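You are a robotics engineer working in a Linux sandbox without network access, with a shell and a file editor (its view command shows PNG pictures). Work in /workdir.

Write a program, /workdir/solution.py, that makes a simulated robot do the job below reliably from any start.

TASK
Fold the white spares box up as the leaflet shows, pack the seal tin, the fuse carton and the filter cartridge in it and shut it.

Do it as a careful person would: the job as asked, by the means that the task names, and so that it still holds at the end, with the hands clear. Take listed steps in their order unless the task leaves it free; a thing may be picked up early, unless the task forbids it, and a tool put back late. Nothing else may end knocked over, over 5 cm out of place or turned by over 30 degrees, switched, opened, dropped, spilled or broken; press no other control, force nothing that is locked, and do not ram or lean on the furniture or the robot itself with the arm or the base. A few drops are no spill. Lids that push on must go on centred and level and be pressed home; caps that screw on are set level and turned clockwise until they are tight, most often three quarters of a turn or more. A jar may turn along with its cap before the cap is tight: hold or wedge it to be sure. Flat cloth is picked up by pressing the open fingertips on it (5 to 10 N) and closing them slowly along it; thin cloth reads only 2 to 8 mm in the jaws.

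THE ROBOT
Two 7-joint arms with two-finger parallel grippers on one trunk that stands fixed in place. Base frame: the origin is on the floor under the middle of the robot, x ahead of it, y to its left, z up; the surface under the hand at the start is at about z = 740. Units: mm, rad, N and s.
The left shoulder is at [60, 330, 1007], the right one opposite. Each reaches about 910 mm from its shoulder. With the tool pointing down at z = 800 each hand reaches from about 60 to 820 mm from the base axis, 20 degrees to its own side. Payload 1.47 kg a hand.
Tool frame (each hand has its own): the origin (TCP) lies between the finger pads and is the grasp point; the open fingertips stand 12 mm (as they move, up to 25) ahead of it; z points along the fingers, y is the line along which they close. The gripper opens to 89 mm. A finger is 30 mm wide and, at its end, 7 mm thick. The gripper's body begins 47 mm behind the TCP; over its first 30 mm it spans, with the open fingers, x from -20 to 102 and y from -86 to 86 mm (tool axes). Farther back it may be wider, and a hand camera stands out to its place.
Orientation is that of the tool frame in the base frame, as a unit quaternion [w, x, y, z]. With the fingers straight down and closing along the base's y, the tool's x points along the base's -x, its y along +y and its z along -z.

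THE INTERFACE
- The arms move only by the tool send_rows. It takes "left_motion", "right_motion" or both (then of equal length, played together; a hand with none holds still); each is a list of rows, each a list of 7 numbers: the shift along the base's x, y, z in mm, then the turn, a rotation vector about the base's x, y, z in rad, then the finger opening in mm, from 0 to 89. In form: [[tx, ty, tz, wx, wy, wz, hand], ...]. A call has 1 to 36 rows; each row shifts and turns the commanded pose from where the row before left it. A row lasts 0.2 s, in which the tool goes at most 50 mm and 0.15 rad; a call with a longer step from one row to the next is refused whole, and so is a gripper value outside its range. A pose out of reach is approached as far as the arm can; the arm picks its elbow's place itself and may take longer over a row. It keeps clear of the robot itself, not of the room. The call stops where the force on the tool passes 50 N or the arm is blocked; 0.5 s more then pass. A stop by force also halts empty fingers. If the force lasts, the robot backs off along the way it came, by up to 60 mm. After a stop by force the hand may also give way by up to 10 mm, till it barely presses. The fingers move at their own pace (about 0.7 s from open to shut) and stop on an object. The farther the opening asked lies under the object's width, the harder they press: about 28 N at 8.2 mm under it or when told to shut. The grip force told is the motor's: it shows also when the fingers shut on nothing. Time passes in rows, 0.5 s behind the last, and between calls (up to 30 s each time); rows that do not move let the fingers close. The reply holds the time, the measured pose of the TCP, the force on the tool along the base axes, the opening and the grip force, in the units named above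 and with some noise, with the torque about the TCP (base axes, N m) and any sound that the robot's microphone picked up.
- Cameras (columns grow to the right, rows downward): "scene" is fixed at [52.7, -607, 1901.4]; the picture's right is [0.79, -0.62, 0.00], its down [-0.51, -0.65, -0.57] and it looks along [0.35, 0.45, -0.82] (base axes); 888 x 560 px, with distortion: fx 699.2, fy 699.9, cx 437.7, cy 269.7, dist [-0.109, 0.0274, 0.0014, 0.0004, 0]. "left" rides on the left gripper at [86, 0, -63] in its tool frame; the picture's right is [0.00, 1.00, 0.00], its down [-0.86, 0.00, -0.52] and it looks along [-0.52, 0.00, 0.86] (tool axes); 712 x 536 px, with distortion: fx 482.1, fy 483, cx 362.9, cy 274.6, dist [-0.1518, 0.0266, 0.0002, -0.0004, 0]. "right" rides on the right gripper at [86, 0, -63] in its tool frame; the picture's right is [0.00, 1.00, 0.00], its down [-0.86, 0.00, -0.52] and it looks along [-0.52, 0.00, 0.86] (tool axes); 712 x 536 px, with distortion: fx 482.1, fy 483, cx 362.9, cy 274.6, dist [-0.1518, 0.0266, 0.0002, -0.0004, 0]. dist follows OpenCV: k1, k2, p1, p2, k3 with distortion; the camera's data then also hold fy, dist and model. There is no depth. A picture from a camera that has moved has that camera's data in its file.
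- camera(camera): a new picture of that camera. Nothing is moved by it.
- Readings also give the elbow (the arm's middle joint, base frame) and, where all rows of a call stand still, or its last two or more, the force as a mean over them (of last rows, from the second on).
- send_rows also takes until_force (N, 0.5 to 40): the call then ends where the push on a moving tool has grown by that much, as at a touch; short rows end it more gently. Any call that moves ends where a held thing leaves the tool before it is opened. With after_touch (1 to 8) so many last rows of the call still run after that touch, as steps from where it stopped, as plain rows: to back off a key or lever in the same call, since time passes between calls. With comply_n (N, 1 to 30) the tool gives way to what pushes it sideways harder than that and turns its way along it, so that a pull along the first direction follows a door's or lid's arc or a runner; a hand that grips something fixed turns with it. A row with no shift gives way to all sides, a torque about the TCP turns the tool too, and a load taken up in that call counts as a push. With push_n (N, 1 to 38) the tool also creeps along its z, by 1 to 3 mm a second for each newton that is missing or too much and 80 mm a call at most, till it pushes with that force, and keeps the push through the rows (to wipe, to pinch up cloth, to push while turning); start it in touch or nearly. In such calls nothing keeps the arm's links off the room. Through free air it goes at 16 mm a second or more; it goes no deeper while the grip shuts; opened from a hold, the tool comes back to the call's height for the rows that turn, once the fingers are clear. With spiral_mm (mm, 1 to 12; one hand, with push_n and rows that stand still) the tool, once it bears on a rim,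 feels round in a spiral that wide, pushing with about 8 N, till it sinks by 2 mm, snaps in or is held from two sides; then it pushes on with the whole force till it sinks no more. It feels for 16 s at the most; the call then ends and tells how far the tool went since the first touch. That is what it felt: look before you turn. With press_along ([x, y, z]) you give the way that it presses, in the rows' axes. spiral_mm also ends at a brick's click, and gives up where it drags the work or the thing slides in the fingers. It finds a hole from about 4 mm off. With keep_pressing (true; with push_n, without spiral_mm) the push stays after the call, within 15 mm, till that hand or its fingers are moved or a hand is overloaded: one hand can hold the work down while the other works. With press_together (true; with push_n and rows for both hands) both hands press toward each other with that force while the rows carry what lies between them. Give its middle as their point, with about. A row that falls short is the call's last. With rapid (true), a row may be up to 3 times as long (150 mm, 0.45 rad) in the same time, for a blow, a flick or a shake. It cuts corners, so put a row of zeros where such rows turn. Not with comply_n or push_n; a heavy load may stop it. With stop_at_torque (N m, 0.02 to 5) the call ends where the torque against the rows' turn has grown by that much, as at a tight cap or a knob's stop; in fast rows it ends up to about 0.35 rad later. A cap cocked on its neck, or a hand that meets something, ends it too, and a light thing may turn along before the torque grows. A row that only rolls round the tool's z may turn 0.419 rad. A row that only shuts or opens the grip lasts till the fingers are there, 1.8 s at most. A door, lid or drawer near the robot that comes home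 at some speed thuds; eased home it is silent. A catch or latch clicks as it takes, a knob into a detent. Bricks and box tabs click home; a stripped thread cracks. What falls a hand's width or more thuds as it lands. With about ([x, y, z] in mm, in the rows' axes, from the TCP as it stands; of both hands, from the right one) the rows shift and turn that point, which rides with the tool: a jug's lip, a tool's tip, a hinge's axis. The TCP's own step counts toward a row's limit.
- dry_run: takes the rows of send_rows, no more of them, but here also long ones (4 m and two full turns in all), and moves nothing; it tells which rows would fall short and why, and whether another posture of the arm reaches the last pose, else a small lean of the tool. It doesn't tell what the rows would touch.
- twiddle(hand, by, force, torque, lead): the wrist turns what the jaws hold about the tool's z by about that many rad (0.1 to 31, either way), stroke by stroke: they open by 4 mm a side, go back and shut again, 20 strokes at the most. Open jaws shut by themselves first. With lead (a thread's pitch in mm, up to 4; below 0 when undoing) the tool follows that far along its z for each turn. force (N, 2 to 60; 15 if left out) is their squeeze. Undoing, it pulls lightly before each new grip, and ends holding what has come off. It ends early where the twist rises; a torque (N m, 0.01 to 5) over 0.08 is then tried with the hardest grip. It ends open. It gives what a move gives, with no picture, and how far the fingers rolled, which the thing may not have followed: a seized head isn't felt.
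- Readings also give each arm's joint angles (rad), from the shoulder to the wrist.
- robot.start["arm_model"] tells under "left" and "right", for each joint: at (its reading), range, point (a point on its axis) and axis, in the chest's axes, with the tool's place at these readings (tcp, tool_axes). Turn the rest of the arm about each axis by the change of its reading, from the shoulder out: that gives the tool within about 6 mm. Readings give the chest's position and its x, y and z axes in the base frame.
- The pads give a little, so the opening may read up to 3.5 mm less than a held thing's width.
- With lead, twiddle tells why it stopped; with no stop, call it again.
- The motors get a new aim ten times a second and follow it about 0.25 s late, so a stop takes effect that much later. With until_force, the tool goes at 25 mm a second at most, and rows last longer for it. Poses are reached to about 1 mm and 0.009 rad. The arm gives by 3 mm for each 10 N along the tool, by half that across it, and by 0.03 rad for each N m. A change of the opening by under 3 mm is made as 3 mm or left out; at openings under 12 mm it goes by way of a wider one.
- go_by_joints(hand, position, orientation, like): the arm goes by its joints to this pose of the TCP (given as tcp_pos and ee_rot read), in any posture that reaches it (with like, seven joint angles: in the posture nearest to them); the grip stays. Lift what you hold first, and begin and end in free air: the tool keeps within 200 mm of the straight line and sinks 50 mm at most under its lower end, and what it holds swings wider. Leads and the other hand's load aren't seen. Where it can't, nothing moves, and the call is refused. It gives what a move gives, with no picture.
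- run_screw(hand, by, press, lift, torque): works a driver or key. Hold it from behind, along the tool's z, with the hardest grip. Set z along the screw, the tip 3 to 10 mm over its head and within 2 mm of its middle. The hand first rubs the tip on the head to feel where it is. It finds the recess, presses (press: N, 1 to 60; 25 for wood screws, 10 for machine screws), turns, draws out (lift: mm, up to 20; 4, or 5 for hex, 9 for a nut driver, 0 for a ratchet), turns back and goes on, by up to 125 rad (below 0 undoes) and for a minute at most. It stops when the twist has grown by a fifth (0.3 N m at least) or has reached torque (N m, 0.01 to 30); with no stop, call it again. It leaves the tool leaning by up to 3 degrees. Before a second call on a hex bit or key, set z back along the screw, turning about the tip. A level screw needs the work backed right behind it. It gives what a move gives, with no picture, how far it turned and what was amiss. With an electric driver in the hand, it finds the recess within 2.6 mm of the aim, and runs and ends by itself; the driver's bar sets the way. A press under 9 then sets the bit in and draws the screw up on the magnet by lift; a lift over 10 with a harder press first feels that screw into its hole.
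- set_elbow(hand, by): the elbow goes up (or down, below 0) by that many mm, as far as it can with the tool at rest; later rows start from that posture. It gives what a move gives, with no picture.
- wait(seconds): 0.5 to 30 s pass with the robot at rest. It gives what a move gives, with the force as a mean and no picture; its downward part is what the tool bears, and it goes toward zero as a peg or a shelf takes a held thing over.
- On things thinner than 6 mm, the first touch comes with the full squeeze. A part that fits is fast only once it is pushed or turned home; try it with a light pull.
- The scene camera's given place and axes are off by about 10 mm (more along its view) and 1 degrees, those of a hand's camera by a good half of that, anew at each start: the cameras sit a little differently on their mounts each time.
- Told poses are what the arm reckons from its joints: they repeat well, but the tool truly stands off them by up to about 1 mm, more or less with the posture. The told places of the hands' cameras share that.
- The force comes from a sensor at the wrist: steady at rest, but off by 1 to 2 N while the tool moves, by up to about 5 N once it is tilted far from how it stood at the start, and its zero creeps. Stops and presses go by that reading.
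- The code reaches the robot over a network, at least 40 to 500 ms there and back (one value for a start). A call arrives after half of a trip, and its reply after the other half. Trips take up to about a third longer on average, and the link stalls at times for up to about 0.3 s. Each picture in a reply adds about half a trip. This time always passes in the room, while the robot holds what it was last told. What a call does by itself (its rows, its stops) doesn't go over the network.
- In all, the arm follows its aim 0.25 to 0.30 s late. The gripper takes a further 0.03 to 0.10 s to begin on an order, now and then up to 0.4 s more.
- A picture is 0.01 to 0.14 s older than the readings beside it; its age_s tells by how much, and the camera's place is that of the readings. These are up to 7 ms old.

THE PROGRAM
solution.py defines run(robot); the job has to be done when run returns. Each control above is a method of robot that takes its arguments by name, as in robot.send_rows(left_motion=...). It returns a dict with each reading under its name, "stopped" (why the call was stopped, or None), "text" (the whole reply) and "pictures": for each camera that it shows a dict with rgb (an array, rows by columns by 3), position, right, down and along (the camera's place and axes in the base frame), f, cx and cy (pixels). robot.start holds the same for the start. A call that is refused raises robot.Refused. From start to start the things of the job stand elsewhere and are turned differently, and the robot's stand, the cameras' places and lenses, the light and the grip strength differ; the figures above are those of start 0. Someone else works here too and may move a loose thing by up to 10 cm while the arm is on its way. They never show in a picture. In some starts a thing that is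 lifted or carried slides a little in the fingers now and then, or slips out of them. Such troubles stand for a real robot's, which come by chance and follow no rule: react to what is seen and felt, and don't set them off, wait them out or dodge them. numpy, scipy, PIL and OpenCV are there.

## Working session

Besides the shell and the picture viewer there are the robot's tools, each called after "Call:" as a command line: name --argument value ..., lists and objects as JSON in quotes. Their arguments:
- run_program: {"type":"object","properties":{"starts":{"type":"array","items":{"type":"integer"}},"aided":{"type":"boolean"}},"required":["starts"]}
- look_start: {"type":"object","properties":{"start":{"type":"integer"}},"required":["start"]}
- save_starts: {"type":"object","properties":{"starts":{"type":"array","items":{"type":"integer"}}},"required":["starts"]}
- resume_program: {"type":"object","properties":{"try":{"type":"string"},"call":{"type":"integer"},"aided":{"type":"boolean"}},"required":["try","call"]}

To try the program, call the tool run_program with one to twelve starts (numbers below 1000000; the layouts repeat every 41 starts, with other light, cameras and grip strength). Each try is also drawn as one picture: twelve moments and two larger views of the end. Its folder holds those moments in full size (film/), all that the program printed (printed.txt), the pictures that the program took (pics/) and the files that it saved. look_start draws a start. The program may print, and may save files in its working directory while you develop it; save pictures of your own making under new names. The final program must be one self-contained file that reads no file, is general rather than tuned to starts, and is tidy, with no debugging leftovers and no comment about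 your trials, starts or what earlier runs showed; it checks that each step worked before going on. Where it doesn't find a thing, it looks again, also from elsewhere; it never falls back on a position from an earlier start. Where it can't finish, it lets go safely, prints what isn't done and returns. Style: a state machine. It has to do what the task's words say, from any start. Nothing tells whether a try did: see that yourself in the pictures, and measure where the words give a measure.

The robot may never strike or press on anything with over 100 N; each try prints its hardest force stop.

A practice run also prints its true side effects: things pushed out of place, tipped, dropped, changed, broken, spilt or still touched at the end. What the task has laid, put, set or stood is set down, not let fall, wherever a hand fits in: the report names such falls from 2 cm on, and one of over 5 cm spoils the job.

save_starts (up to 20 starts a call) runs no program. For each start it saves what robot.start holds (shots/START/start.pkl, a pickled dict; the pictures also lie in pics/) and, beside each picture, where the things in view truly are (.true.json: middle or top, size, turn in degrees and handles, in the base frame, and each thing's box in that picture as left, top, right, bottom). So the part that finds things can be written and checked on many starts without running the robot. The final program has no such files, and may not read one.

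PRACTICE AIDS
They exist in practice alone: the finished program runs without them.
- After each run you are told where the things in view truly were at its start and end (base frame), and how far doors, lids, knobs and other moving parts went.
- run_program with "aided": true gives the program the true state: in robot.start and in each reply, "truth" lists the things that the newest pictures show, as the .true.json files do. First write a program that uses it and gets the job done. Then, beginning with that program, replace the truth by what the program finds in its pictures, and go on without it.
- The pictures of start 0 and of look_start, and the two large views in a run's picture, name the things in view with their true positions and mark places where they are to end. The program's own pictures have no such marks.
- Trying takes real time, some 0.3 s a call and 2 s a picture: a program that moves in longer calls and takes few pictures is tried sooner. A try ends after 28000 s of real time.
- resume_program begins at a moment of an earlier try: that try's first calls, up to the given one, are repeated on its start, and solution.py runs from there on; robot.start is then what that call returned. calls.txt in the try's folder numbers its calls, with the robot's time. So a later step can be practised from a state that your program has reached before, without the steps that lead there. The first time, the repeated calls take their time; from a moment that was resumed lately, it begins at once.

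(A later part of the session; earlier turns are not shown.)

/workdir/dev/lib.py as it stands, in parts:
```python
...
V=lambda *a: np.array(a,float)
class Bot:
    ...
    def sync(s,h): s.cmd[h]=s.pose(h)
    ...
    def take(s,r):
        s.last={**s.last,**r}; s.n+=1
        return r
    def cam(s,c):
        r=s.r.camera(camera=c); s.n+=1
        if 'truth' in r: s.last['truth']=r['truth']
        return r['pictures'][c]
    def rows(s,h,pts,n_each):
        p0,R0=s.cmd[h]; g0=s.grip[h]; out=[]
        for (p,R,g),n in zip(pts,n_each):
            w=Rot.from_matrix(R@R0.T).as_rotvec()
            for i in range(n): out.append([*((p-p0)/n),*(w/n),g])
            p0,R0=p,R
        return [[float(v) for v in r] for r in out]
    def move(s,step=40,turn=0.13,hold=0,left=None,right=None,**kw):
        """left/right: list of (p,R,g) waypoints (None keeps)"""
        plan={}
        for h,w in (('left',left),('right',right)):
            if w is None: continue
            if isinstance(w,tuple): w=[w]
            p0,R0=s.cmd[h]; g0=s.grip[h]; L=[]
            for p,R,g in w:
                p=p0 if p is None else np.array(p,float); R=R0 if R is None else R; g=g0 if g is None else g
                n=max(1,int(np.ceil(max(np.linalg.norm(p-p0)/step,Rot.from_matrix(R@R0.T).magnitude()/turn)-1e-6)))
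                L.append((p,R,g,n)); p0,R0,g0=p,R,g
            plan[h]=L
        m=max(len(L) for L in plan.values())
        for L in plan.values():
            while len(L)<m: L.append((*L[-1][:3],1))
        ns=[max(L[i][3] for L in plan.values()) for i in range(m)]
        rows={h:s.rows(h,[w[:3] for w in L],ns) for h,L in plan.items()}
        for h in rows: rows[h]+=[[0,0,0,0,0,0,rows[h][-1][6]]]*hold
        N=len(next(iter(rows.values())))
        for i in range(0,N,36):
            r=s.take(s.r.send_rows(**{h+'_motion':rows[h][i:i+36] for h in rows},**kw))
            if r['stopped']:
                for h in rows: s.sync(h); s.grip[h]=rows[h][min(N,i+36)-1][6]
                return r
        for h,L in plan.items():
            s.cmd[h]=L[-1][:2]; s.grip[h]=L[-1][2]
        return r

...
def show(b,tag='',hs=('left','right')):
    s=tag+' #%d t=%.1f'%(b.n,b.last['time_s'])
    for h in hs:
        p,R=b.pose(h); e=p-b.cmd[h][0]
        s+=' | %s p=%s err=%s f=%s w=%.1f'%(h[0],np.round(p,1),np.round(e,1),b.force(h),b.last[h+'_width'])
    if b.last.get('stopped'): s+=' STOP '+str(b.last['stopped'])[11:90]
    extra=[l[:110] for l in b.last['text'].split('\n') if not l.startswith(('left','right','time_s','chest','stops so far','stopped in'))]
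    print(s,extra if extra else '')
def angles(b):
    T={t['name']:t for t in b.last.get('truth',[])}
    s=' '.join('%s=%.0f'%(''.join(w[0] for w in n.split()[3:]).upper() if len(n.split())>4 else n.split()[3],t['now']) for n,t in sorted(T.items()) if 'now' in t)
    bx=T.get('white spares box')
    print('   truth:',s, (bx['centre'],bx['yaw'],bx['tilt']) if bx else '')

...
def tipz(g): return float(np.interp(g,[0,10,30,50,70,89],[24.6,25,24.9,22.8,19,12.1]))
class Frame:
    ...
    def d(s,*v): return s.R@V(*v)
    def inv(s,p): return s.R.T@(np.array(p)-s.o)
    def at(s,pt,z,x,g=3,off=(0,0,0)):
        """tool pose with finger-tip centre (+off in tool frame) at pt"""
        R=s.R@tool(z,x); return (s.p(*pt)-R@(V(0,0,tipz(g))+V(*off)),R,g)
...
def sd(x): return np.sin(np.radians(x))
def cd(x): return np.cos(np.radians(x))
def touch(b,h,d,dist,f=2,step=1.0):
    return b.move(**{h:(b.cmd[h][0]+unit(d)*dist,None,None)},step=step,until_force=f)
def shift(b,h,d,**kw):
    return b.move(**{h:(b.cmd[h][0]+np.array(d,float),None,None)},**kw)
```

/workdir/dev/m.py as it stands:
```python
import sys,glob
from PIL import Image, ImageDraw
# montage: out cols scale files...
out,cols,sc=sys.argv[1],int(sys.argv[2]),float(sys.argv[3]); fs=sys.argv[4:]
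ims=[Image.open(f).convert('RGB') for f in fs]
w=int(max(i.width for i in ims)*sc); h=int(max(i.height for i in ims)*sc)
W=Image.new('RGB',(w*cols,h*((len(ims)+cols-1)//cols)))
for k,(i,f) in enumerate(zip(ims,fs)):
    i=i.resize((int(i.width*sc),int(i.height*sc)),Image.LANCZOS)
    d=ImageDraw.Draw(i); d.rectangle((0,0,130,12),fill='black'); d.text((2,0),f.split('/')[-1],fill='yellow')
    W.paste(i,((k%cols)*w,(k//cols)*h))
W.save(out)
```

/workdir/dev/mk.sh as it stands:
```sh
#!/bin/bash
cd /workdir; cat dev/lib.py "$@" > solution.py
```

```bash
cd /workdir; head -16 runs/006_start0/printed.txt; ls runs/006_start0/pics; python3 dev/m.py tmp/a.png 2 1 runs/006_start0/pics/0[01][1-9]_*.png
```

```text
hold #3 t=6.6 | l p=[442.3 210.2 766.9] err=[0. 0. 0.] f=[ 0.6 -0.5  1. ] w=0.0 | r p=[463.2   4.  768.9] err=[-0.3 -1.1 -0.7] f=[-0.2  0.   0. ] w=0.0 STOP row 9 (left hand): the force on the tool changed by as much as was asked; the c 
hold #4 t=8.1 | l p=[442.3 210.3 766.5] err=[0.  0.1 1.1] f=[-0.3 -0.1  3.4] w=0.0 | r p=[463.1   4.1 768.9] err=[-0.4 -1.  -0.7] f=[0.  0.1 0. ] w=0.0 
table #5 t=11.3 | l p=[442.3 210.3 766.8] err=[0.  0.1 1.4] f=[ 0.6 -0.1  1.2] w=0.0 | r p=[463.1   3.9 764.3] err=[0. 0. 0.] f=[ 0.1 -0.1  0.2] w=0.0 STOP row 11 (right hand): the force on the tool changed by as much as was asked; the 
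edge #7 t=17.8 | l p=[442.2 210.4 766.9] err=[-0.1  0.2  1.5] f=[ 0.7 -0.1  0.6] w=0.0 | r p=[461.4  14.3 766.4] err=[0. 0. 0.] f=[-0.7 -1.1  3.1] w=0.0 STOP row 22 (right hand): the force on the tool changed by as much as was asked; the 
   truth: BW=-0 FW=0 IW=-0 LBE=0 LFE=0 LS=0 RBE=0 RFE=0 RS=-0 WT=-0 ([449.0, 151.0, 741.0], -84.0, 0)
[  -1.11877704 -136.68667945   26.4       ]
arc #8 t=20.9 | l p=[442.3 210.4 766.9] err=[0.  0.2 1.5] f=[ 0.4 -0.1  0.7] w=0.0 | r p=[461.1  18.1 781.7] err=[ 0.1  0.1 -1.6] f=[-0.1  0.2 -0.2] w=0.0 
   truth: BW=-0 FW=0 IW=-0 LBE=0 LFE=0 LS=0 RBE=0 RFE=0 RS=-0 WT=-0 ([449.0, 151.0, 742.0], -84.0, 0)
   truth: BW=-0 FW=0 IW=-0 LBE=0 LFE=0 LS=0 RBE=0 RFE=0 RS=-0 WT=-0 ([449.0, 151.0, 742.0], -84.0, 0)
to 30 #11 t=23.6 | l p=[442.3 210.4 766.9] err=[0.  0.2 1.5] f=[ 0.5 -0.1  0.6] w=0.0 | r p=[462.   18.9 777.4] err=[-0.  -0.4 -2.2] f=[-0.1  0.   0. ] w=0.0 
   truth: BW=-0 FW=0 IW=-0 LBE=0 LFE=0 LS=0 RBE=0 RFE=0 RS=-0 WT=-0 ([449.0, 151.0, 742.0], -84.0, 0)
to 60 #12 t=26.6 | l p=[442.3 210.4 766.9] err=[0.  0.2 1.5] f=[ 0.4 -0.3  0.5] w=0.0 | r p=[458.   49.  784.6] err=[-1.  0. -2.] f=[ 0.1 -0.1 -0.3] w=0.0 
   truth: BW=-0 FW=0 IW=-0 LBE=0 LFE=0 LS=0 RBE=0 RFE=0 RS=-0 WT=-0 ([449.0, 151.0, 742.0], -84.0, 0)
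 back #13 t=29.1 | l p=[442.3 210.4 766.9] err=[0.  0.2 1.5] f=[ 0.6 -0.1  0.6] w=0.0 | r p=[462.5   9.2 785.1] err=[-0.5  0.1 -1.5] f=[ 0.1 -0.1 -0.2] w=0.0 
   truth: BW=-0 FW=0 IW=-0 LBE=0 LFE=0 LS=0 RBE=0 RFE=0 RS=-0 WT=-0 ([449.0, 151.0, 742.0], -84.0, 0)
   truth: BW=0 FW=0 IW=-0 LBE=0 LFE=0 LS=0 RBE=0 RFE=0 RS=-0 WT=-0 ([449.0, 151.0, 742.0], -84.0, 0)
000_left.json
000_left.png
000_right.json
000_right.png
000_scene.json
000_scene.png
012_left.json
012_left.png
013_scene.json
013_scene.png
019_left.json
019_left.png
025_left.json
025_left.png
031_left.json
031_left.png
038_left.json
038_left.png
041_scene.json
041_scene.png
```

View /workdir/tmp/a.png

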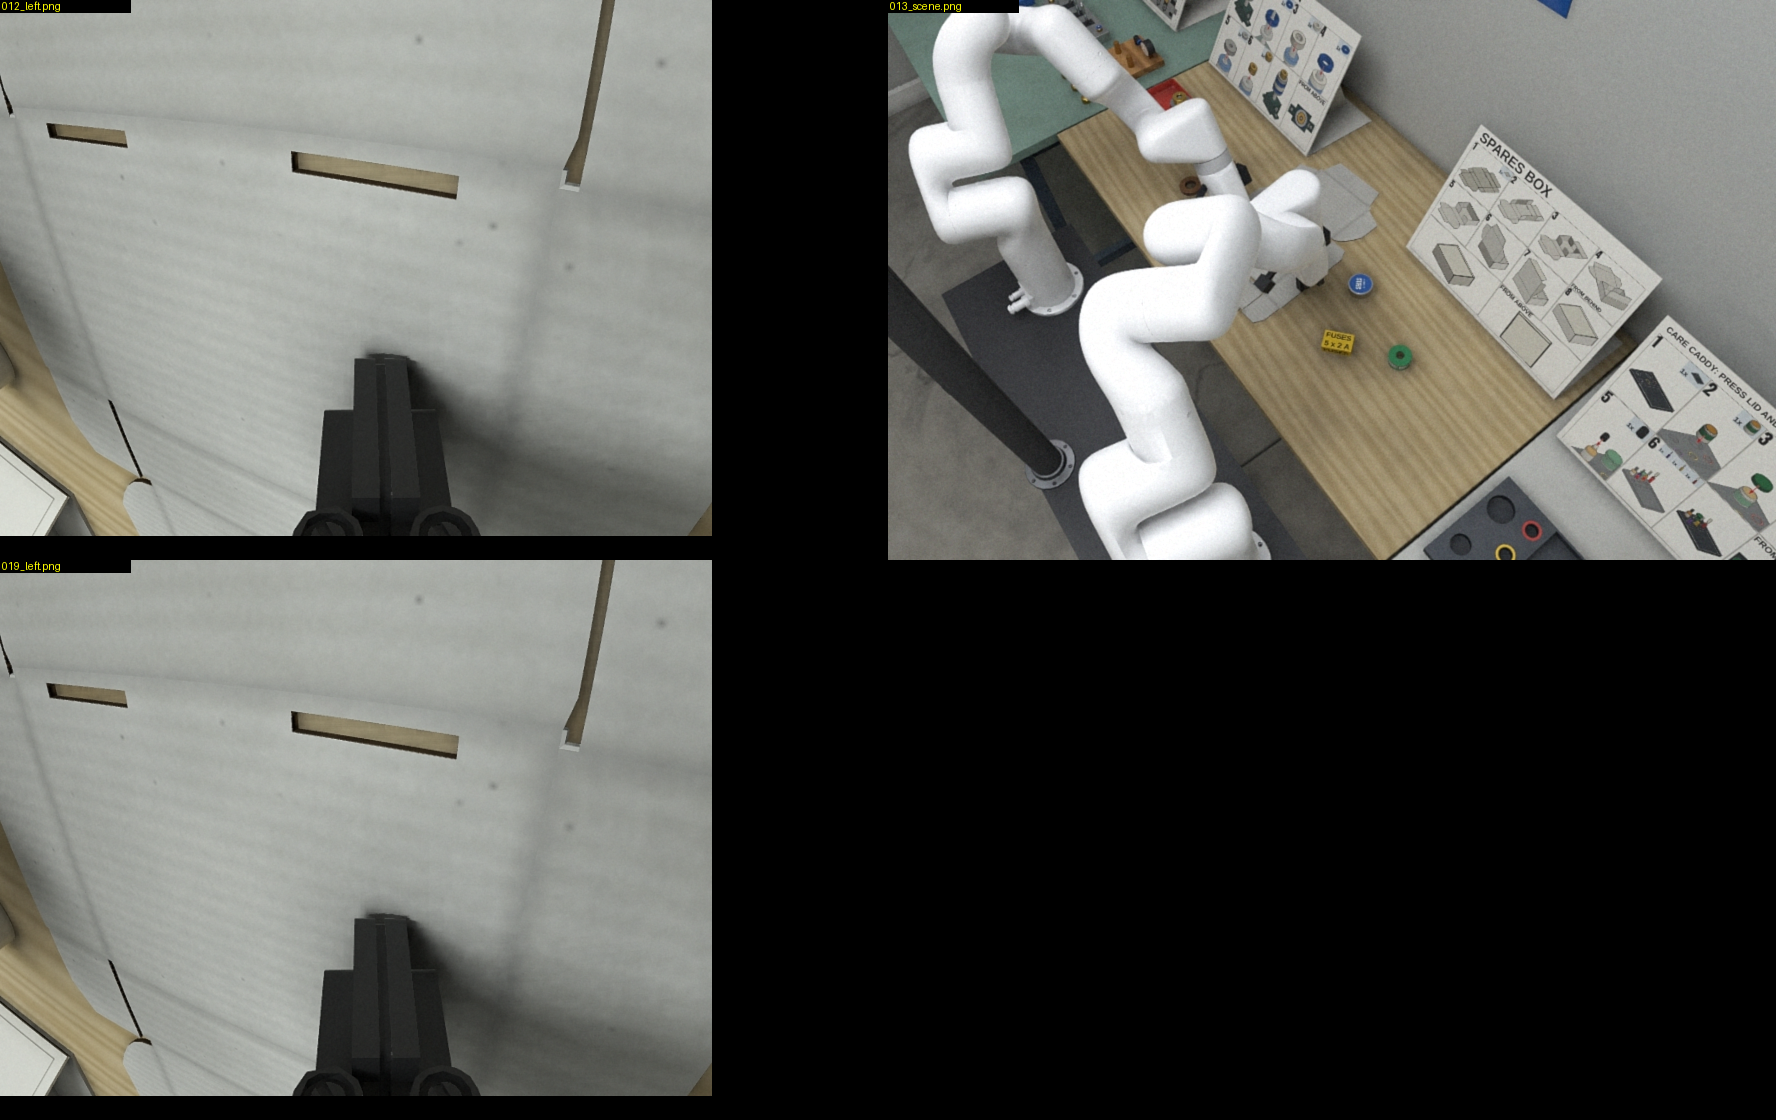

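```bash
cd /workdir; python3 - <<'E'
s=open('dev/lib.py').read()
s=s.replace("""                for h in rows: s.sync(h); s.grip[h]=rows[h][min(N,i+36)-1][6]
""","""                import re
                m=re.search(r'row (\\d+)',r['stopped']); k=i+int(m.group(1))-1 if m else None
                for h in rows:
                    p0,R0=s.cmd[h]; s.sync(h); s.grip[h]=rows[h][min(N,i+36)-1 if k is None else k][6]
                    if k is not None and "on the row's line" in r['stopped']:
                        a=np.array(rows[h]); q=p0+a[:k,:3].sum(0); d=a[k,:3]; R=R0
                        for w in a[:k+1,3:6]: R=Rot.from_rotvec(w).as_matrix()@R
                        if np.linalg.norm(d)>1e-6: d=d/np.linalg.norm(d); q=q+d*((s.cmd[h][0]-q)@d)
                        s.cmd[h]=(q,R)
""")
s+='''
def press(b,h,n,rows=6,along=(0,0,-1)):
    g=b.grip[h]
    r=b.take(b.r.send_rows(**{h+'_motion':[[0,0,0,0,0,0,g]]*rows},push_n=n,keep_pressing=True,press_along=[float(v) for v in along]))
    b.sync(h); return r
'''
open('dev/lib.py','w').write(s)
E
cat > dev/e3.py <<'E'
def run(robot):
    b=Bot(robot); F=Frame(448.7,150.4,5.8)
    zl=(0,-sd(25),-cd(25)); zr=(0,sd(3),-cd(3))
    P=lambda l,h,g=80:F.at((0,l,h),zr,(-1,0,0),g,(0,-g/2,0))
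    b.move(left=F.at((0,55,30),zl,(-1,0,0),0),right=P(-136,30))
    b.move(left=F.at((0,55,8),zl,(-1,0,0),0),right=P(-136,4))
    press(b,'left',8); show(b,'hold'); print(b.last['text'][-300:])
    touch(b,'right',-Z,10,2,0.5); show(b,'table')
    shift(b,'right',0.3*Z); show(b,'up')
    touch(b,'right',F.d(0,1,0),15,3,0.5); show(b,'edge'); angles(b)
    p0=b.cmd['right'][0]; print(F.inv(p0))
    r=49.5
    for ts in ((0,2,4),(6,8,12),(16,20,25,30)):
        w=[(p0+F.d(0,0.7+r*(1-cd(t)),r*sd(t)),None,None) for t in ts]
        b.move(right=w,step=2); show(b,'arc'); angles(b)
    b.cam('right')
E
dev/mk.sh dev/e3.py
```

```text
(no output)
```

Call:
run_program --starts '[0]' --aided true

```text
start 0: the program ran to its end; ended at 20 s after 10 calls; force stops 0; side effects: spares box is still touched; spares box right side is still touched; picture: runs/007_start0/film.png
truly, at the start (base frame, mm): white spares box middle [449.0, 150.0, 741.0], turned -84.0 degrees; seal tin middle [550.0, -46.0, 750.0], turned 47.0 degrees; white spares box inside top [450.0, 151.0, 743.0], turned -84.0 degrees; fuse carton middle [438.0, -118.0, 750.0], turned -50.0 degrees; filter cartridge middle [510.0, -211.0, 750.0], turned -146.0 degrees; white spares box front wall middle [357.0, 141.0, 741.0], turned to -0.0 degrees (shut 90.0, open 0.0); white spares box left side middle [438.0, 257.0, 741.0], turned to -0.0 degrees (shut 90.0, open 0.0); white spares box back wall middle [540.0, 160.0, 741.0], turned to -0.0 degrees (shut 90.0, open 0.0); white spares box wall top middle [328.0, 138.0, 741.0], turned to -0.0 degrees (shut 90.0, open 0.0); white spares box right side middle [460.0, 44.0, 741.0], turned to -0.0 degrees (shut 90.0, open 0.0); white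 spares box left front ear middle [346.0, 247.0, 741.0], turned to -0.0 degrees (shut 90.0, open 0.0); white spares box inner wall middle [300.0, 135.0, 741.0], turned to -0.0 degrees (shut 90.0, open 0.0); white spares box right front ear middle [368.0, 35.0, 741.0], turned to -0.0 degrees (shut 90.0, open 0.0); white spares box left back ear middle [529.0, 266.0, 741.0], turned to 0.0 degrees (shut 90.0, open 0.0); white spares box right back ear middle [551.0, 53.0, 741.0], turned to 0.0 degrees (shut 90.0, open 0.0); white spares box lid middle [627.0, 169.0, 741.0], turned to -0.0 degrees (shut 90.0, open 0.0)
truly, at the end (base frame, mm): white spares box middle [449.0, 151.0, 747.0], turned -84.0 degrees; seal tin middle [550.0, -46.0, 750.0], turned 47.0 degrees; white spares box inside top [451.0, 152.0, 749.0], turned -84.0 degrees; fuse carton middle [438.0, -118.0, 750.0], turned -50.0 degrees; filter cartridge middle [510.0, -211.0, 750.0], turned -146.0 degrees; white spares box right side middle [460.0, 46.0, 759.0], turned to 9.4 degrees (shut 90.0, open 0.0); white spares box left side middle [438.0, 258.0, 741.0], turned to 4.2 degrees (shut 90.0, open 0.0); white spares box right back ear middle [551.0, 55.0, 759.0], turned to 0.0 degrees (shut 90.0, open 0.0); white spares box right front ear middle [368.0, 36.0, 759.0], turned to -0.0 degrees (shut 90.0, open 0.0); white spares box left front ear middle [346.0, 248.0, 742.0], turned to 0.0 degrees (shut 90.0, open 0.0); white spares box left back ear middle [530.0, 267.0, 741.0], turned to 0.0 degrees (shut 90.0, open 0.0); white spares box front wall middle [357.0, 142.0, 748.0], turned to 0.1 degrees (shut 90.0, open 0.0); white spares box back wall middle [541.0, 161.0, 748.0], turned to 1.3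 degrees (shut 90.0, open 0.0); white spares box wall top middle [329.0, 139.0, 748.0], turned to -0.0 degrees (shut 90.0, open 0.0); white spares box inner wall middle [300.0, 136.0, 748.0], turned to -0.0 degrees (shut 90.0, open 0.0); worn seal middle [422.0, 388.0, 745.0], turned 90.0 degrees
truly, parts that move: white spares box front wall turns from 90 (shut) to 0 (open) degrees: -0 at the start, -0 to 0.1 on the way, 0.1 at the end; white spares box left side turns from 90 (shut) to 0 (open) degrees: -0 at the start, -0 to 4.2 on the way, 4.2 at the end; white spares box back wall turns from 90 (shut) to 0 (open) degrees: -0 at the start, -0 to 1.3 on the way, 1.3 at the end; white spares box wall top turns from 90 (shut) to 0 (open) degrees: -0 at the start, -0 to -0 on the way, -0 at the end; white spares box right side turns from 90 (shut) to 0 (open) degrees: -0 at the start, -0 to 9.4 on the way, 9.4 at the end; white spares box left front ear turns from 90 (shut) to 0 (open) degrees: -0 at the start, -0 to -0 on the way, 0 at the end; white spares box inner wall turns from 90 (shut) to 0 (open) degrees: -0 at the start, -0 to -0 on the way, -0 at the end; white spares box right front ear turns from 90 (shut) to 0 (open) degrees: -0 at the start, -0 to -0 on the way, -0 at the end
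hold #3 t=6.1 | l p=[441.7 215.1 766.2] err=[0. 0. 0.] f=[-2.3  1.1  7.8] w=0.0 | r p=[458.6  53.1 761.3] err=[ 0.1 -0.9 -0.1] f=[ 0.   0.3 -0.2] w=80.0 
t_gripper_force: 0.0
right_joint angles: [1.395, 0.703, -0.707, 1.888, 0.709, 0.777, -2.957]
right_elbow: [131.8, -118.9, 1205.0]
left joints allow a turn about the tool's z of: [0.873, -6.283]
chest position: [-0.1, 0.0, 1006.9]
chest axes: [[1.0, 0.0, 0.0002], [0.0, 1.0, 0.0], [-0.0002, 0.0, 1.0]]
table #4 t=8.8 | l p=[441.8 215.  766.2] err=[ 0.1 -0.1  0. ] f=[-2.   1.1  7.7] w=0.0 | r p=[458.6  53.7 757.8] err=[ 0.1 -0.3  0. ] f=[0.3 0.  0.2] w=80.0 STOP row 9 (right hand): the force on the tool changed by as much as was asked; the  
up #5 t=9.8 | l p=[441.8 215.  766.2] err=[ 0.1 -0.1  0. ] f=[-1.9  0.9  7.6] w=0.0 | r p=[458.5  53.8 757.9] err=[ 0.  -0.2 -0.2] f=[ 0.2  0.  -0.1] w=80.0 
edge #6 t=13.7 | l p=[442.  215.1 766.2] err=[0.3 0.  0. ] f=[-1.7  1.   7.5] w=0.0 | r p=[458.  58. 758.] err=[-0.1 -0.  -0.1] f=[ 0.7 -1.4  0.3] w=80.3 STOP row 15 (right hand): the force on the tool changed by as much as was asked; the 
   truth: BW=0 FW=0 IW=-0 LBE=0 LFE=0 LS=0 RBE=0 RFE=-0 RS=-0 WT=-0 ([449.0, 150.0, 741.0], -84.0, 0)
[ 1.11195611e-14 -9.28668011e+01  1.81000000e+01]
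arc #7 t=15.2 | l p=[442.  215.1 766.2] err=[0.3 0.  0. ] f=[-1.6  1.2  7.6] w=0.0 | r p=[457.9  58.4 761. ] err=[-0.1 -0.4 -0.6] f=[ 0.7 -2.5 -0.9] w=80.3 
   truth: BW=0 FW=0 IW=-0 LBE=0 LFE=0 LS=0 RBE=0 RFE=-0 RS=3 WT=-0 ([449.0, 150.0, 741.0], -84.0, 0)
arc #8 t=16.8 | l p=[442.  215.2 766.6] err=[0.3 0.1 0.4] f=[-2.   1.5  8.6] w=0.0 | r p=[457.6  58.6 767.2] err=[-0.3 -1.2 -1.2] f=[ 0.8 -2.3 -1.4] w=80.3 
   truth: BW=0 FW=0 IW=-0 LBE=0 LFE=0 LS=1 RBE=0 RFE=-0 RS=5 WT=-0 ([449.0, 151.0, 743.0], -84.0, 1)
arc #9 t=19.7 | l p=[442.5 215.6 767.7] err=[0.8 0.5 1.5] f=[-1.8  2.7  8.2] w=0.0 | r p=[458.   61.4 781.5] err=[ 0.7 -3.9 -1.3] f=[ 0.9 -6.6 -0.8] w=81.1 
   truth: BW=1 FW=0 IW=-0 LBE=0 LFE=0 LS=4 RBE=0 RFE=-0 RS=9 WT=-0 ([449.0, 151.0, 747.0], -84.0, 4)
```

```bash
cd /workdir; cat > dev/e3.py <<'E'
def run(robot):
    b=Bot(robot); F=Frame(448.7,150.4,5.8)
    zl=(0,-sd(35),-cd(35))
    def P(l,h,g=60,lean=3): return F.at((0,l,h),(0,sd(lean),-cd(lean)),(-1,0,0),g,(0,-g/2,0))
    b.move(left=F.at((0,15,30),zl,(-1,0,0),0),right=P(-135,30))
    b.move(left=F.at((0,15,9),zl,(-1,0,0),0),right=P(-135,3))
    press(b,'left',18); show(b,'hold')
    touch(b,'right',-Z,10,2,0.5); show(b,'table')
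    shift(b,'right',0.3*Z)
    touch(b,'right',F.d(0,1,0),15,3,0.5); show(b,'edge'); angles(b)
    e=F.inv(b.cmd['right'][0]+b.cmd['right'][1]@V(0,-30,tipz(60))); print(e)
    r=49.5
    for ts in ((0,2,4),(6,8,12),(16,20,25,30),(35,40,45),(50,55,60)):
        w=[P(e[1]+1.5+r*(1-cd(t)),e[2]+r*sd(t)-t*0.05,lean=3+t*0.4) for t in ts]
        b.move(right=w,step=3); show(b,'arc',['right']); angles(b)
    for t in (60,90,120,150):
        h=30 if t<140 else 22
        l=-81.5-(h-1.3)/np.tan(np.radians(t))-1.3/sd(t)
        if t>60: b.move(right=P(l,h,89,20),step=5,hold=2); show(b,'to %d'%t,['right']); angles(b)
        b.move(right=P(-135 if t==60 else -125,12,89,20),step=8); show(b,' back',['right']); angles(b)
        if t==90: b.take(robot.wait(seconds=4)); angles(b)
    b.take(robot.wait(seconds=10)); angles(b)
    b.cam('right')
E
dev/mk.sh dev/e3.py
```

```text
(no output)
```

Call:
run_program --starts '[0]' --aided true

```text
start 0: the program ran to its end; ended at 61 s after 21 calls; force stops 0; side effects: spares box is still touched; picture: runs/008_start0/film.png
truly, at the start (base frame, mm): white spares box middle [449.0, 150.0, 741.0], turned -84.0 degrees; seal tin middle [550.0, -46.0, 750.0], turned 47.0 degrees; white spares box inside top [450.0, 151.0, 743.0], turned -84.0 degrees; fuse carton middle [438.0, -118.0, 750.0], turned -50.0 degrees; filter cartridge middle [510.0, -211.0, 750.0], turned -146.0 degrees; white spares box front wall middle [357.0, 141.0, 741.0], turned to -0.0 degrees (shut 90.0, open 0.0); white spares box left side middle [438.0, 257.0, 741.0], turned to -0.0 degrees (shut 90.0, open 0.0); white spares box back wall middle [540.0, 160.0, 741.0], turned to -0.0 degrees (shut 90.0, open 0.0); white spares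 box wall top middle [328.0, 138.0, 741.0], turned to -0.0 degrees (shut 90.0, open 0.0); white spares box right side middle [460.0, 44.0, 741.0], turned to -0.0 degrees (shut 90.0, open 0.0); white spares box left front ear middle [346.0, 247.0, 741.0], turned to -0.0 degrees (shut 90.0, open 0.0); white spares box inner wall middle [300.0, 135.0, 741.0], turned to -0.0 degrees (shut 90.0, open 0.0); white spares box right front ear middle [368.0, 35.0, 741.0], turned to -0.0 degrees (shut 90.0, open 0.0); white spares box left back ear middle [529.0, 266.0, 741.0], turned to 0.0 degrees (shut 90.0, open 0.0); white spares box right back ear middle [551.0, 53.0, 741.0], turned to 0.0 degrees (shut 90.0, open 0.0); white spares box lid middle [627.0, 169.0, 741.0], turned to -0.0 degrees (shut 90.0, open 0.0)
truly, at the end (base frame, mm): white spares box middle [453.0, 153.0, 741.0], turned -84.0 degrees; seal tin middle [550.0, -46.0, 750.0], turned 47.0 degrees; white spares box inside top [455.0, 154.0, 743.0], turned -84.0 degrees; fuse carton middle [438.0, -118.0, 750.0], turned -50.0 degrees; filter cartridge middle [510.0, -211.0, 750.0], turned -146.0 degrees; white spares box right side middle [464.0, 47.0, 742.0], turned to 0.1 degrees (shut 90.0, open 0.0); white spares box left side middle [441.0, 260.0, 742.0], turned to 0.1 degrees (shut 90.0, open 0.0); white spares box right front ear middle [372.0, 37.0, 742.0], turned to 0.0 degrees (shut 90.0, open 0.0); white spares box front wall middle [361.0, 144.0, 741.0], turned to 0.0 degrees (shut 90.0, open 0.0); white spares box back wall middle [545.0, 163.0, 741.0], turned to 0.1 degrees (shut 90.0, open 0.0); white spares box right back ear middle [555.0, 57.0, 742.0], turned to 0.2 degrees (shut 90.0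, open 0.0); white spares box left back ear middle [533.0, 270.0, 742.0], turned to 0.1 degrees (shut 90.0, open 0.0); white spares box left front ear middle [350.0, 250.0, 742.0], turned to 0.0 degrees (shut 90.0, open 0.0); white spares box wall top middle [332.0, 141.0, 742.0], turned to 0.0 degrees (shut 90.0, open 0.0); white spares box inner wall middle [304.0, 138.0, 742.0], turned to -0.0 degrees (shut 90.0, open 0.0); white spares box lid middle [631.0, 172.0, 742.0], turned to -0.1 degrees (shut 90.0, open 0.0)
truly, parts that move: white spares box front wall turns from 90 (shut) to 0 (open) degrees: -0 at the start, -0 to 0.1 on the way, 0 at the end; white spares box left side turns from 90 (shut) to 0 (open) degrees: -0 at the start, -0 to 0.1 on the way, 0.1 at the end; white spares box back wall turns from 90 (shut) to 0 (open) degrees: -0 at the start, -0 to 0.1 on the way, 0.1 at the end; white spares box wall top turns from 90 (shut) to 0 (open) degrees: -0 at the start, -0 to -0 on the way, 0 at the end; white spares box right side turns from 90 (shut) to 0 (open) degrees: -0 at the start, -0 to 9.3 on the way, 0.1 at the end; white spares box left front ear turns from 90 (shut) to 0 (open) degrees: -0 at the start, -0 to -0 on the way, 0 at the end; white spares box inner wall turns from 90 (shut) to 0 (open) degrees: -0 at the start, -0 to -0 on the way, -0 at the end; white spares box right front ear turns from 90 (shut) to 0 (open) degrees: -0 at the start, -0 to -0 on the way, 0 at the end
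  truth: BW=0 FW=0 IW=-0 LBE=0 LFE=0 LS=0 lid=-0 RBE=0 RFE=-0 RS=3 WT=-0 ([449.0, 150.0, 741.0], -84.0, 0)
arc #8 t=16.8 | r p=[458.9  46.8 774.2] err=[-0.2 -1.2 -0.7] f=[ 0.8 -3.5 -1.7] w=60.5 
   truth: BW=0 FW=0 IW=-0 LBE=0 LFE=0 LS=0 lid=-0 RBE=0 RFE=-0 RS=9 WT=-0 ([449.0, 150.0, 741.0], -84.0, 0)
arc #9 t=19.2 | r p=[458.7  50.8 791.5] err=[-0.2  0.6 -0.2] f=[-0.2  0.   0. ] w=60.1 
   truth: BW=0 FW=0 IW=-0 LBE=0 LFE=0 LS=0 lid=-0 RBE=0 RFE=-0 RS=0 WT=-0 ([449.0, 150.0, 741.0], -84.0, 0)
arc #10 t=21.3 | r p=[457.6  55.8 803.4] err=[-0.8  0.8 -0.1] f=[-0.1  0.  -0.1] w=60.1 
   truth: BW=0 FW=0 IW=-0 LBE=0 LFE=0 LS=0 lid=-0 RBE=0 RFE=-0 RS=0 WT=-0 ([449.0, 150.0, 741.0], -84.0, 0)
arc #11 t=23.4 | r p=[457.1  62.9 812.1] err=[-0.6  0.9 -0.5] f=[-0.1  0.  -0.3] w=60.1 
   truth: BW=0 FW=0 IW=-0 LBE=0 LFE=0 LS=0 lid=-0 RBE=0 RFE=-0 RS=0 WT=-0 ([449.0, 150.0, 741.0], -84.0, 0)
 back #12 t=25.4 | r p=[458.1  53.7 777.9] err=[-0.4  0.1 -0.7] f=[-0.2  0.  -0.2] w=88.9 
   truth: BW=0 FW=0 IW=-0 LBE=0 LFE=0 LS=0 lid=-0 RBE=0 RFE=-0 RS=0 WT=-0 ([449.0, 150.0, 741.0], -84.0, 0)
to 90 #13 t=29.1 | r p=[453.5 106.  796.2] err=[ 0.2  0.5 -0.4] f=[-0.2 -0.3 -0.3] w=88.9 
   truth: BW=0 FW=0 IW=-0 LBE=0 LFE=0 LS=0 lid=-0 RBE=0 RFE=-0 RS=0 WT=-0 ([449.0, 150.0, 741.0], -84.0, 0)
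 back #14 t=31.2 | r p=[457.6  64.  777.8] err=[ 0.1  0.5 -0.8] f=[0.  0.1 0. ] w=88.9 
   truth: BW=0 FW=0 IW=-0 LBE=0 LFE=0 LS=0 lid=-0 RBE=0 RFE=-0 RS=0 WT=-0 ([449.0, 150.0, 741.0], -84.0, 0)
   truth: BW=0 FW=0 IW=-0 LBE=0 LFE=0 LS=0 lid=-0 RBE=0 RFE=-0 RS=0 WT=-0 ([449.0, 150.0, 741.0], -84.0, 0)
to 120 #16 t=40.0 | r p=[452.8 116.4 793.4] err=[ 1.2 -5.4 -3.2] f=[ 0.3 -8.1 -2.2] w=88.5 
   truth: BW=0 FW=0 IW=-0 LBE=0 LFE=0 LS=0 lid=-0 RBE=0 RFE=-0 RS=0 WT=-0 ([450.0, 150.0, 741.0], -84.0, 0)
 back #17 t=42.6 | r p=[456.1  63.6 778.5] err=[-1.4  0.1 -0.1] f=[ 0.  -0.1 -0.2] w=88.9 
   truth: BW=0 FW=0 IW=-0 LBE=0 LFE=0 LS=0 lid=-0 RBE=0 RFE=-0 RS=0 WT=-0 ([450.0, 150.0, 741.0], -84.0, 0)
to 150 #18 t=47.1 | r p=[455.  126.8 784. ] err=[  5.2 -13.1  -4.6] f=[  1.1 -22.4  -0.4] w=87.8 
   truth: BW=0 FW=0 IW=0 LBE=0 LFE=0 LS=0 lid=-0 RBE=0 RFE=0 RS=0 WT=0 ([453.0, 157.0, 741.0], -84.0, 0)
 back #19 t=49.9 | r p=[456.7  64.9 778.6] err=[-0.8  1.4  0. ] f=[ 0.   0.  -0.2] w=88.9 
   truth: BW=0 FW=0 IW=-0 LBE=0 LFE=0 LS=0 lid=-0 RBE=0 RFE=0 RS=0 WT=0 ([453.0, 154.0, 741.0], -84.0, 0)
   truth: BW=0 FW=0 IW=-0 LBE=0 LFE=0 LS=0 lid=-0 RBE=0 RFE=0 RS=0 WT=0 ([453.0, 153.0, 741.0], -84.0, 0)
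```

```bash
cd /workdir; cat $(ls -d runs/* | tail -1)/printed.txt
```

```text
hold #3 t=6.3 | l p=[445.5 179.  763.9] err=[0. 0. 0.] f=[-3.2  2.7 15.5] w=0.0 | r p=[459.5  44.3 765.4] err=[ 0.1 -0.5 -0. ] f=[-0.2  0.   0. ] w=60.1 
table #4 t=8.9 | l p=[445.5 179.  763.8] err=[ 0.   0.  -0.1] f=[-3.7  2.9 18.2] w=0.0 | r p=[459.1  44.6 762.6] err=[-0.3 -0.2  0. ] f=[-0.1 -0.1  0. ] w=60.1 STOP row 9 (right hand): the force on the tool changed by as much as was asked; the  
edge #6 t=13.4 | l p=[445.7 178.9 763.8] err=[ 0.2 -0.1 -0.1] f=[-3.5  2.8 18.3] w=0.0 | r p=[459.1  47.4 763.2] err=[-0.1 -0.   0.3] f=[ 0.6 -1.4 -0.1] w=60.1 STOP row 12 (right hand): the force on the tool changed by as much as was asked; the 
   truth: BW=0 FW=0 IW=-0 LBE=0 LFE=0 LS=0 lid=-0 RBE=0 RFE=-0 RS=0 WT=-0 ([449.0, 150.0, 741.0], -84.0, 0)
[ 3.00123274e-14 -1.32388763e+02  4.58564036e-01]
arc #7 t=15.1 | r p=[459.1  46.9 766.5] err=[ 0.  -1.5 -0.5] f=[ 0.8 -3.1 -0.2] w=60.5 
   truth: BW=0 FW=0 IW=-0 LBE=0 LFE=0 LS=0 lid=-0 RBE=0 RFE=-0 RS=3 WT=-0 ([449.0, 150.0, 741.0], -84.0, 0)
arc #8 t=16.8 | r p=[458.9  46.8 774.2] err=[-0.2 -1.2 -0.7] f=[ 0.8 -3.5 -1.7] w=60.5 
   truth: BW=0 FW=0 IW=-0 LBE=0 LFE=0 LS=0 lid=-0 RBE=0 RFE=-0 RS=9 WT=-0 ([449.0, 150.0, 741.0], -84.0, 0)
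arc #9 t=19.2 | r p=[458.7  50.8 791.5] err=[-0.2  0.6 -0.2] f=[-0.2  0.   0. ] w=60.1 
   truth: BW=0 FW=0 IW=-0 LBE=0 LFE=0 LS=0 lid=-0 RBE=0 RFE=-0 RS=0 WT=-0 ([449.0, 150.0, 741.0], -84.0, 0)
arc #10 t=21.3 | r p=[457.6  55.8 803.4] err=[-0.8  0.8 -0.1] f=[-0.1  0.  -0.1] w=60.1 
   truth: BW=0 FW=0 IW=-0 LBE=0 LFE=0 LS=0 lid=-0 RBE=0 RFE=-0 RS=0 WT=-0 ([449.0, 150.0, 741.0], -84.0, 0)
arc #11 t=23.4 | r p=[457.1  62.9 812.1] err=[-0.6  0.9 -0.5] f=[-0.1  0.  -0.3] w=60.1 
   truth: BW=0 FW=0 IW=-0 LBE=0 LFE=0 LS=0 lid=-0 RBE=0 RFE=-0 RS=0 WT=-0 ([449.0, 150.0, 741.0], -84.0, 0)
 back #12 t=25.4 | r p=[458.1  53.7 777.9] err=[-0.4  0.1 -0.7] f=[-0.2  0.  -0.2] w=88.9 
   truth: BW=0 FW=0 IW=-0 LBE=0 LFE=0 LS=0 lid=-0 RBE=0 RFE=-0 RS=0 WT=-0 ([449.0, 150.0, 741.0], -84.0, 0)
to 90 #13 t=29.1 | r p=[453.5 106.  796.2] err=[ 0.2  0.5 -0.4] f=[-0.2 -0.3 -0.3] w=88.9 
   truth: BW=0 FW=0 IW=-0 LBE=0 LFE=0 LS=0 lid=-0 RBE=0 RFE=-0 RS=0 WT=-0 ([449.0, 150.0, 741.0], -84.0, 0)
 back #14 t=31.2 | r p=[457.6  64.  777.8] err=[ 0.1  0.5 -0.8] f=[0.  0.1 0. ] w=88.9 
   truth: BW=0 FW=0 IW=-0 LBE=0 LFE=0 LS=0 lid=-0 RBE=0 RFE=-0 RS=0 WT=-0 ([449.0, 150.0, 741.0], -84.0, 0)
   truth: BW=0 FW=0 IW=-0 LBE=0 LFE=0 LS=0 lid=-0 RBE=0 RFE=-0 RS=0 WT=-0 ([449.0, 150.0, 741.0], -84.0, 0)
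to 120 #16 t=40.0 | r p=[452.8 116.4 793.4] err=[ 1.2 -5.4 -3.2] f=[ 0.3 -8.1 -2.2] w=88.5 
   truth: BW=0 FW=0 IW=-0 LBE=0 LFE=0 LS=0 lid=-0 RBE=0 RFE=-0 RS=0 WT=-0 ([450.0, 150.0, 741.0], -84.0, 0)
 back #17 t=42.6 | r p=[456.1  63.6 778.5] err=[-1.4  0.1 -0.1] f=[ 0.  -0.1 -0.2] w=88.9 
   truth: BW=0 FW=0 IW=-0 LBE=0 LFE=0 LS=0 lid=-0 RBE=0 RFE=-0 RS=0 WT=-0 ([450.0, 150.0, 741.0], -84.0, 0)
to 150 #18 t=47.1 | r p=[455.  126.8 784. ] err=[  5.2 -13.1  -4.6] f=[  1.1 -22.4  -0.4] w=87.8 
   truth: BW=0 FW=0 IW=0 LBE=0 LFE=0 LS=0 lid=-0 RBE=0 RFE=0 RS=0 WT=0 ([453.0, 157.0, 741.0], -84.0, 0)
 back #19 t=49.9 | r p=[456.7  64.9 778.6] err=[-0.8  1.4  0. ] f=[ 0.   0.  -0.2] w=88.9 
   truth: BW=0 FW=0 IW=-0 LBE=0 LFE=0 LS=0 lid=-0 RBE=0 RFE=0 RS=0 WT=0 ([453.0, 154.0, 741.0], -84.0, 0)
   truth: BW=0 FW=0 IW=-0 LBE=0 LFE=0 LS=0 lid=-0 RBE=0 RFE=0 RS=0 WT=0 ([453.0, 153.0, 741.0], -84.0, 0)
```

```bash
cd /workdir; cat > dev/geo.py <<'E'
# offline geometry: hand model, box model, clearance
import numpy as np, itertools
exec(open('/workdir/dev/lib.py').read())
def _box(x0,x1,y0,y1,z0,z1): return np.array(list(itertools.product((x0,x1),(y0,y1),(z0,z1))),float)
def hand_parts(g):
    t=tipz(g); h=g/2; P={}
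    ky=np.interp(g,[0,45,89],[52,71,86]); kz=np.interp(g,[0,45,89],[-38,-50,-66])
    for s,n in ((1,'+'),(-1,'-')):
        M=np.array([1,s,1])
        P['finger'+n]=np.vstack([_box(-15,15,h,h+7,t-38,t),_box(-8,8,h,h+13,t-38,t-8)])*M
        P['link'+n]=np.array([[x,y,z] for x in(-14,14) for y,z in((h+2,t-38),(h+16,t-44),(ky,kz+3),(ky,kz-5),(45,-70),(12,-50))])*M
    P['body']=np.vstack([_box(-28,28,-53,53,-48,-60),_box(-37,37,-45,45,-150,-140)])
    P['bbox']=_box(-58,-30,-18,18,-118,-76)
    P['cam']=np.array([[x,y,z] for y in(-16,16) for x,z in((68,-72),(88,-59),(110,-85),(88,-100))],float)
    P['stalk']=np.array([[x,y,z] for y in(-8,8) for x,z in((78,-82),(85,-95),(33,-110),(33,-125))],float)
    P['wrist']=np.array([[40*cd(a),40*sd(a),z] for a in range(0,360,45) for z in(-150,-290)])
    return P
def hand_world(pose):
    p,R,g=pose; return {k:v@R.T+p for k,v in hand_parts(g).items()}
def gjk(A,B):
    """distance between convex hulls (0 if they overlap)"""
    from scipy.optimize import nnls
    D=(A[:,None]-B[None]).reshape(-1,3)
    w,_=nnls(np.vstack([D.T,np.full(len(D),1e3)]),np.array([0,0,0,1e3]))
    return float(np.linalg.norm(D.T@w/w.sum()))
def clearance(PA,PB,far=60):
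    best=(far,None,None)
    for a,A in PA.items():
        for b,B in PB.items():
            gap=np.maximum(A.min(0)-B.max(0),B.min(0)-A.max(0)).clip(0)
            if np.linalg.norm(gap)>=best[0]: continue
            d=gjk(A,B)
            if d<best[0]: best=(round(d,1),a,b)
    return best
E
python3 - <<'E'
exec(open('/workdir/dev/geo.py').read())
F=Frame(448.7,150.4,5.8)
L=F.at((0,25,3),(0,-sd(35),-cd(35)),(-1,0,0),0)
def P(l,h,g=60,lean=3): return F.at((0,l,h),(0,sd(lean),-cd(lean)),(-1,0,0),g,(0,-g/2,0))
for p in [P(-131,0),P(-104,41),P(-104,41,30)]+[F.at((0,l,h),(0,sd(35),-cd(35)),(-1,0,0),0) for l,h in((-90,30),(-60,25),(-45,12))]:
    print(clearance(hand_world(L),hand_world(p)))
E
cat > dev/e3.py <<'E'
def run(robot):
    b=Bot(robot); F=Frame(448.7,150.4,5.8)
    zl=(0,-sd(35),-cd(35))
    def P(l,h,g=60,lean=3): return F.at((0,l,h),(0,sd(lean),-cd(lean)),(-1,0,0),g,(0,-g/2,0))
    b.move(left=F.at((0,25,30),zl,(-1,0,0),0),right=P(-135,30))
    b.move(left=F.at((0,25,9),zl,(-1,0,0),0),right=P(-135,3))
    press(b,'left',18); show(b,'hold')
    touch(b,'right',-Z,10,2,0.5); show(b,'table')
    touch(b,'right',F.d(0,1,0),15,3,0.5); show(b,'edge'); angles(b)
    e=F.inv(b.cmd['right'][0]+b.cmd['right'][1]@V(0,-30,tipz(60))); print(e)
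    r=49.5; dl=3.5
    for ts in ((0,0,3,6,10),(15,20,25,30),(35,40,45),(50,55,60)):
        w=[P(e[1]+r-(r-dl)*cd(t),e[2]+(r-dl)*sd(t)) for t in ts]
        b.move(right=w,step=5); show(b,'arc',['right']); angles(b)
    Q=lambda l,h,lean=35:F.at((0,l,h),(0,sd(lean),-cd(lean)),(-1,0,0),0,(0,7,0))
    b.move(right=P(-140,45)); show(b,'off'); angles(b)
    b.move(right=Q(-140,16)); angles(b)
    for t in (90,120,150):
        h=30 if t<140 else 18
        l=-81.5-(h-1.3)/np.tan(np.radians(t))-1.3/sd(t)
        w=[Q(-100,16),Q(-83,30)]+([Q(l,30)] if t==120 else [Q(-60,30,20),Q(l,h,20)] if t==150 else [])
        b.move(right=w,step=7,hold=2); show(b,'to %d'%t,['right']); angles(b)
        b.move(right=[Q(-70,45),Q(-125,30),Q(-125,16)] if t>90 else Q(-135,16),step=10); show(b,' back',['right']); angles(b)
    b.take(robot.wait(seconds=6)); angles(b)
    b.cam('right')
E
dev/mk.sh dev/e3.py
```

```text
(45.5, 'link-', 'link+')
(36.0, 'body', 'link+')
(54.5, 'link-', 'link+')
(60, None, None)
(60, None, None)
(53.9, 'link-', 'link+')
```

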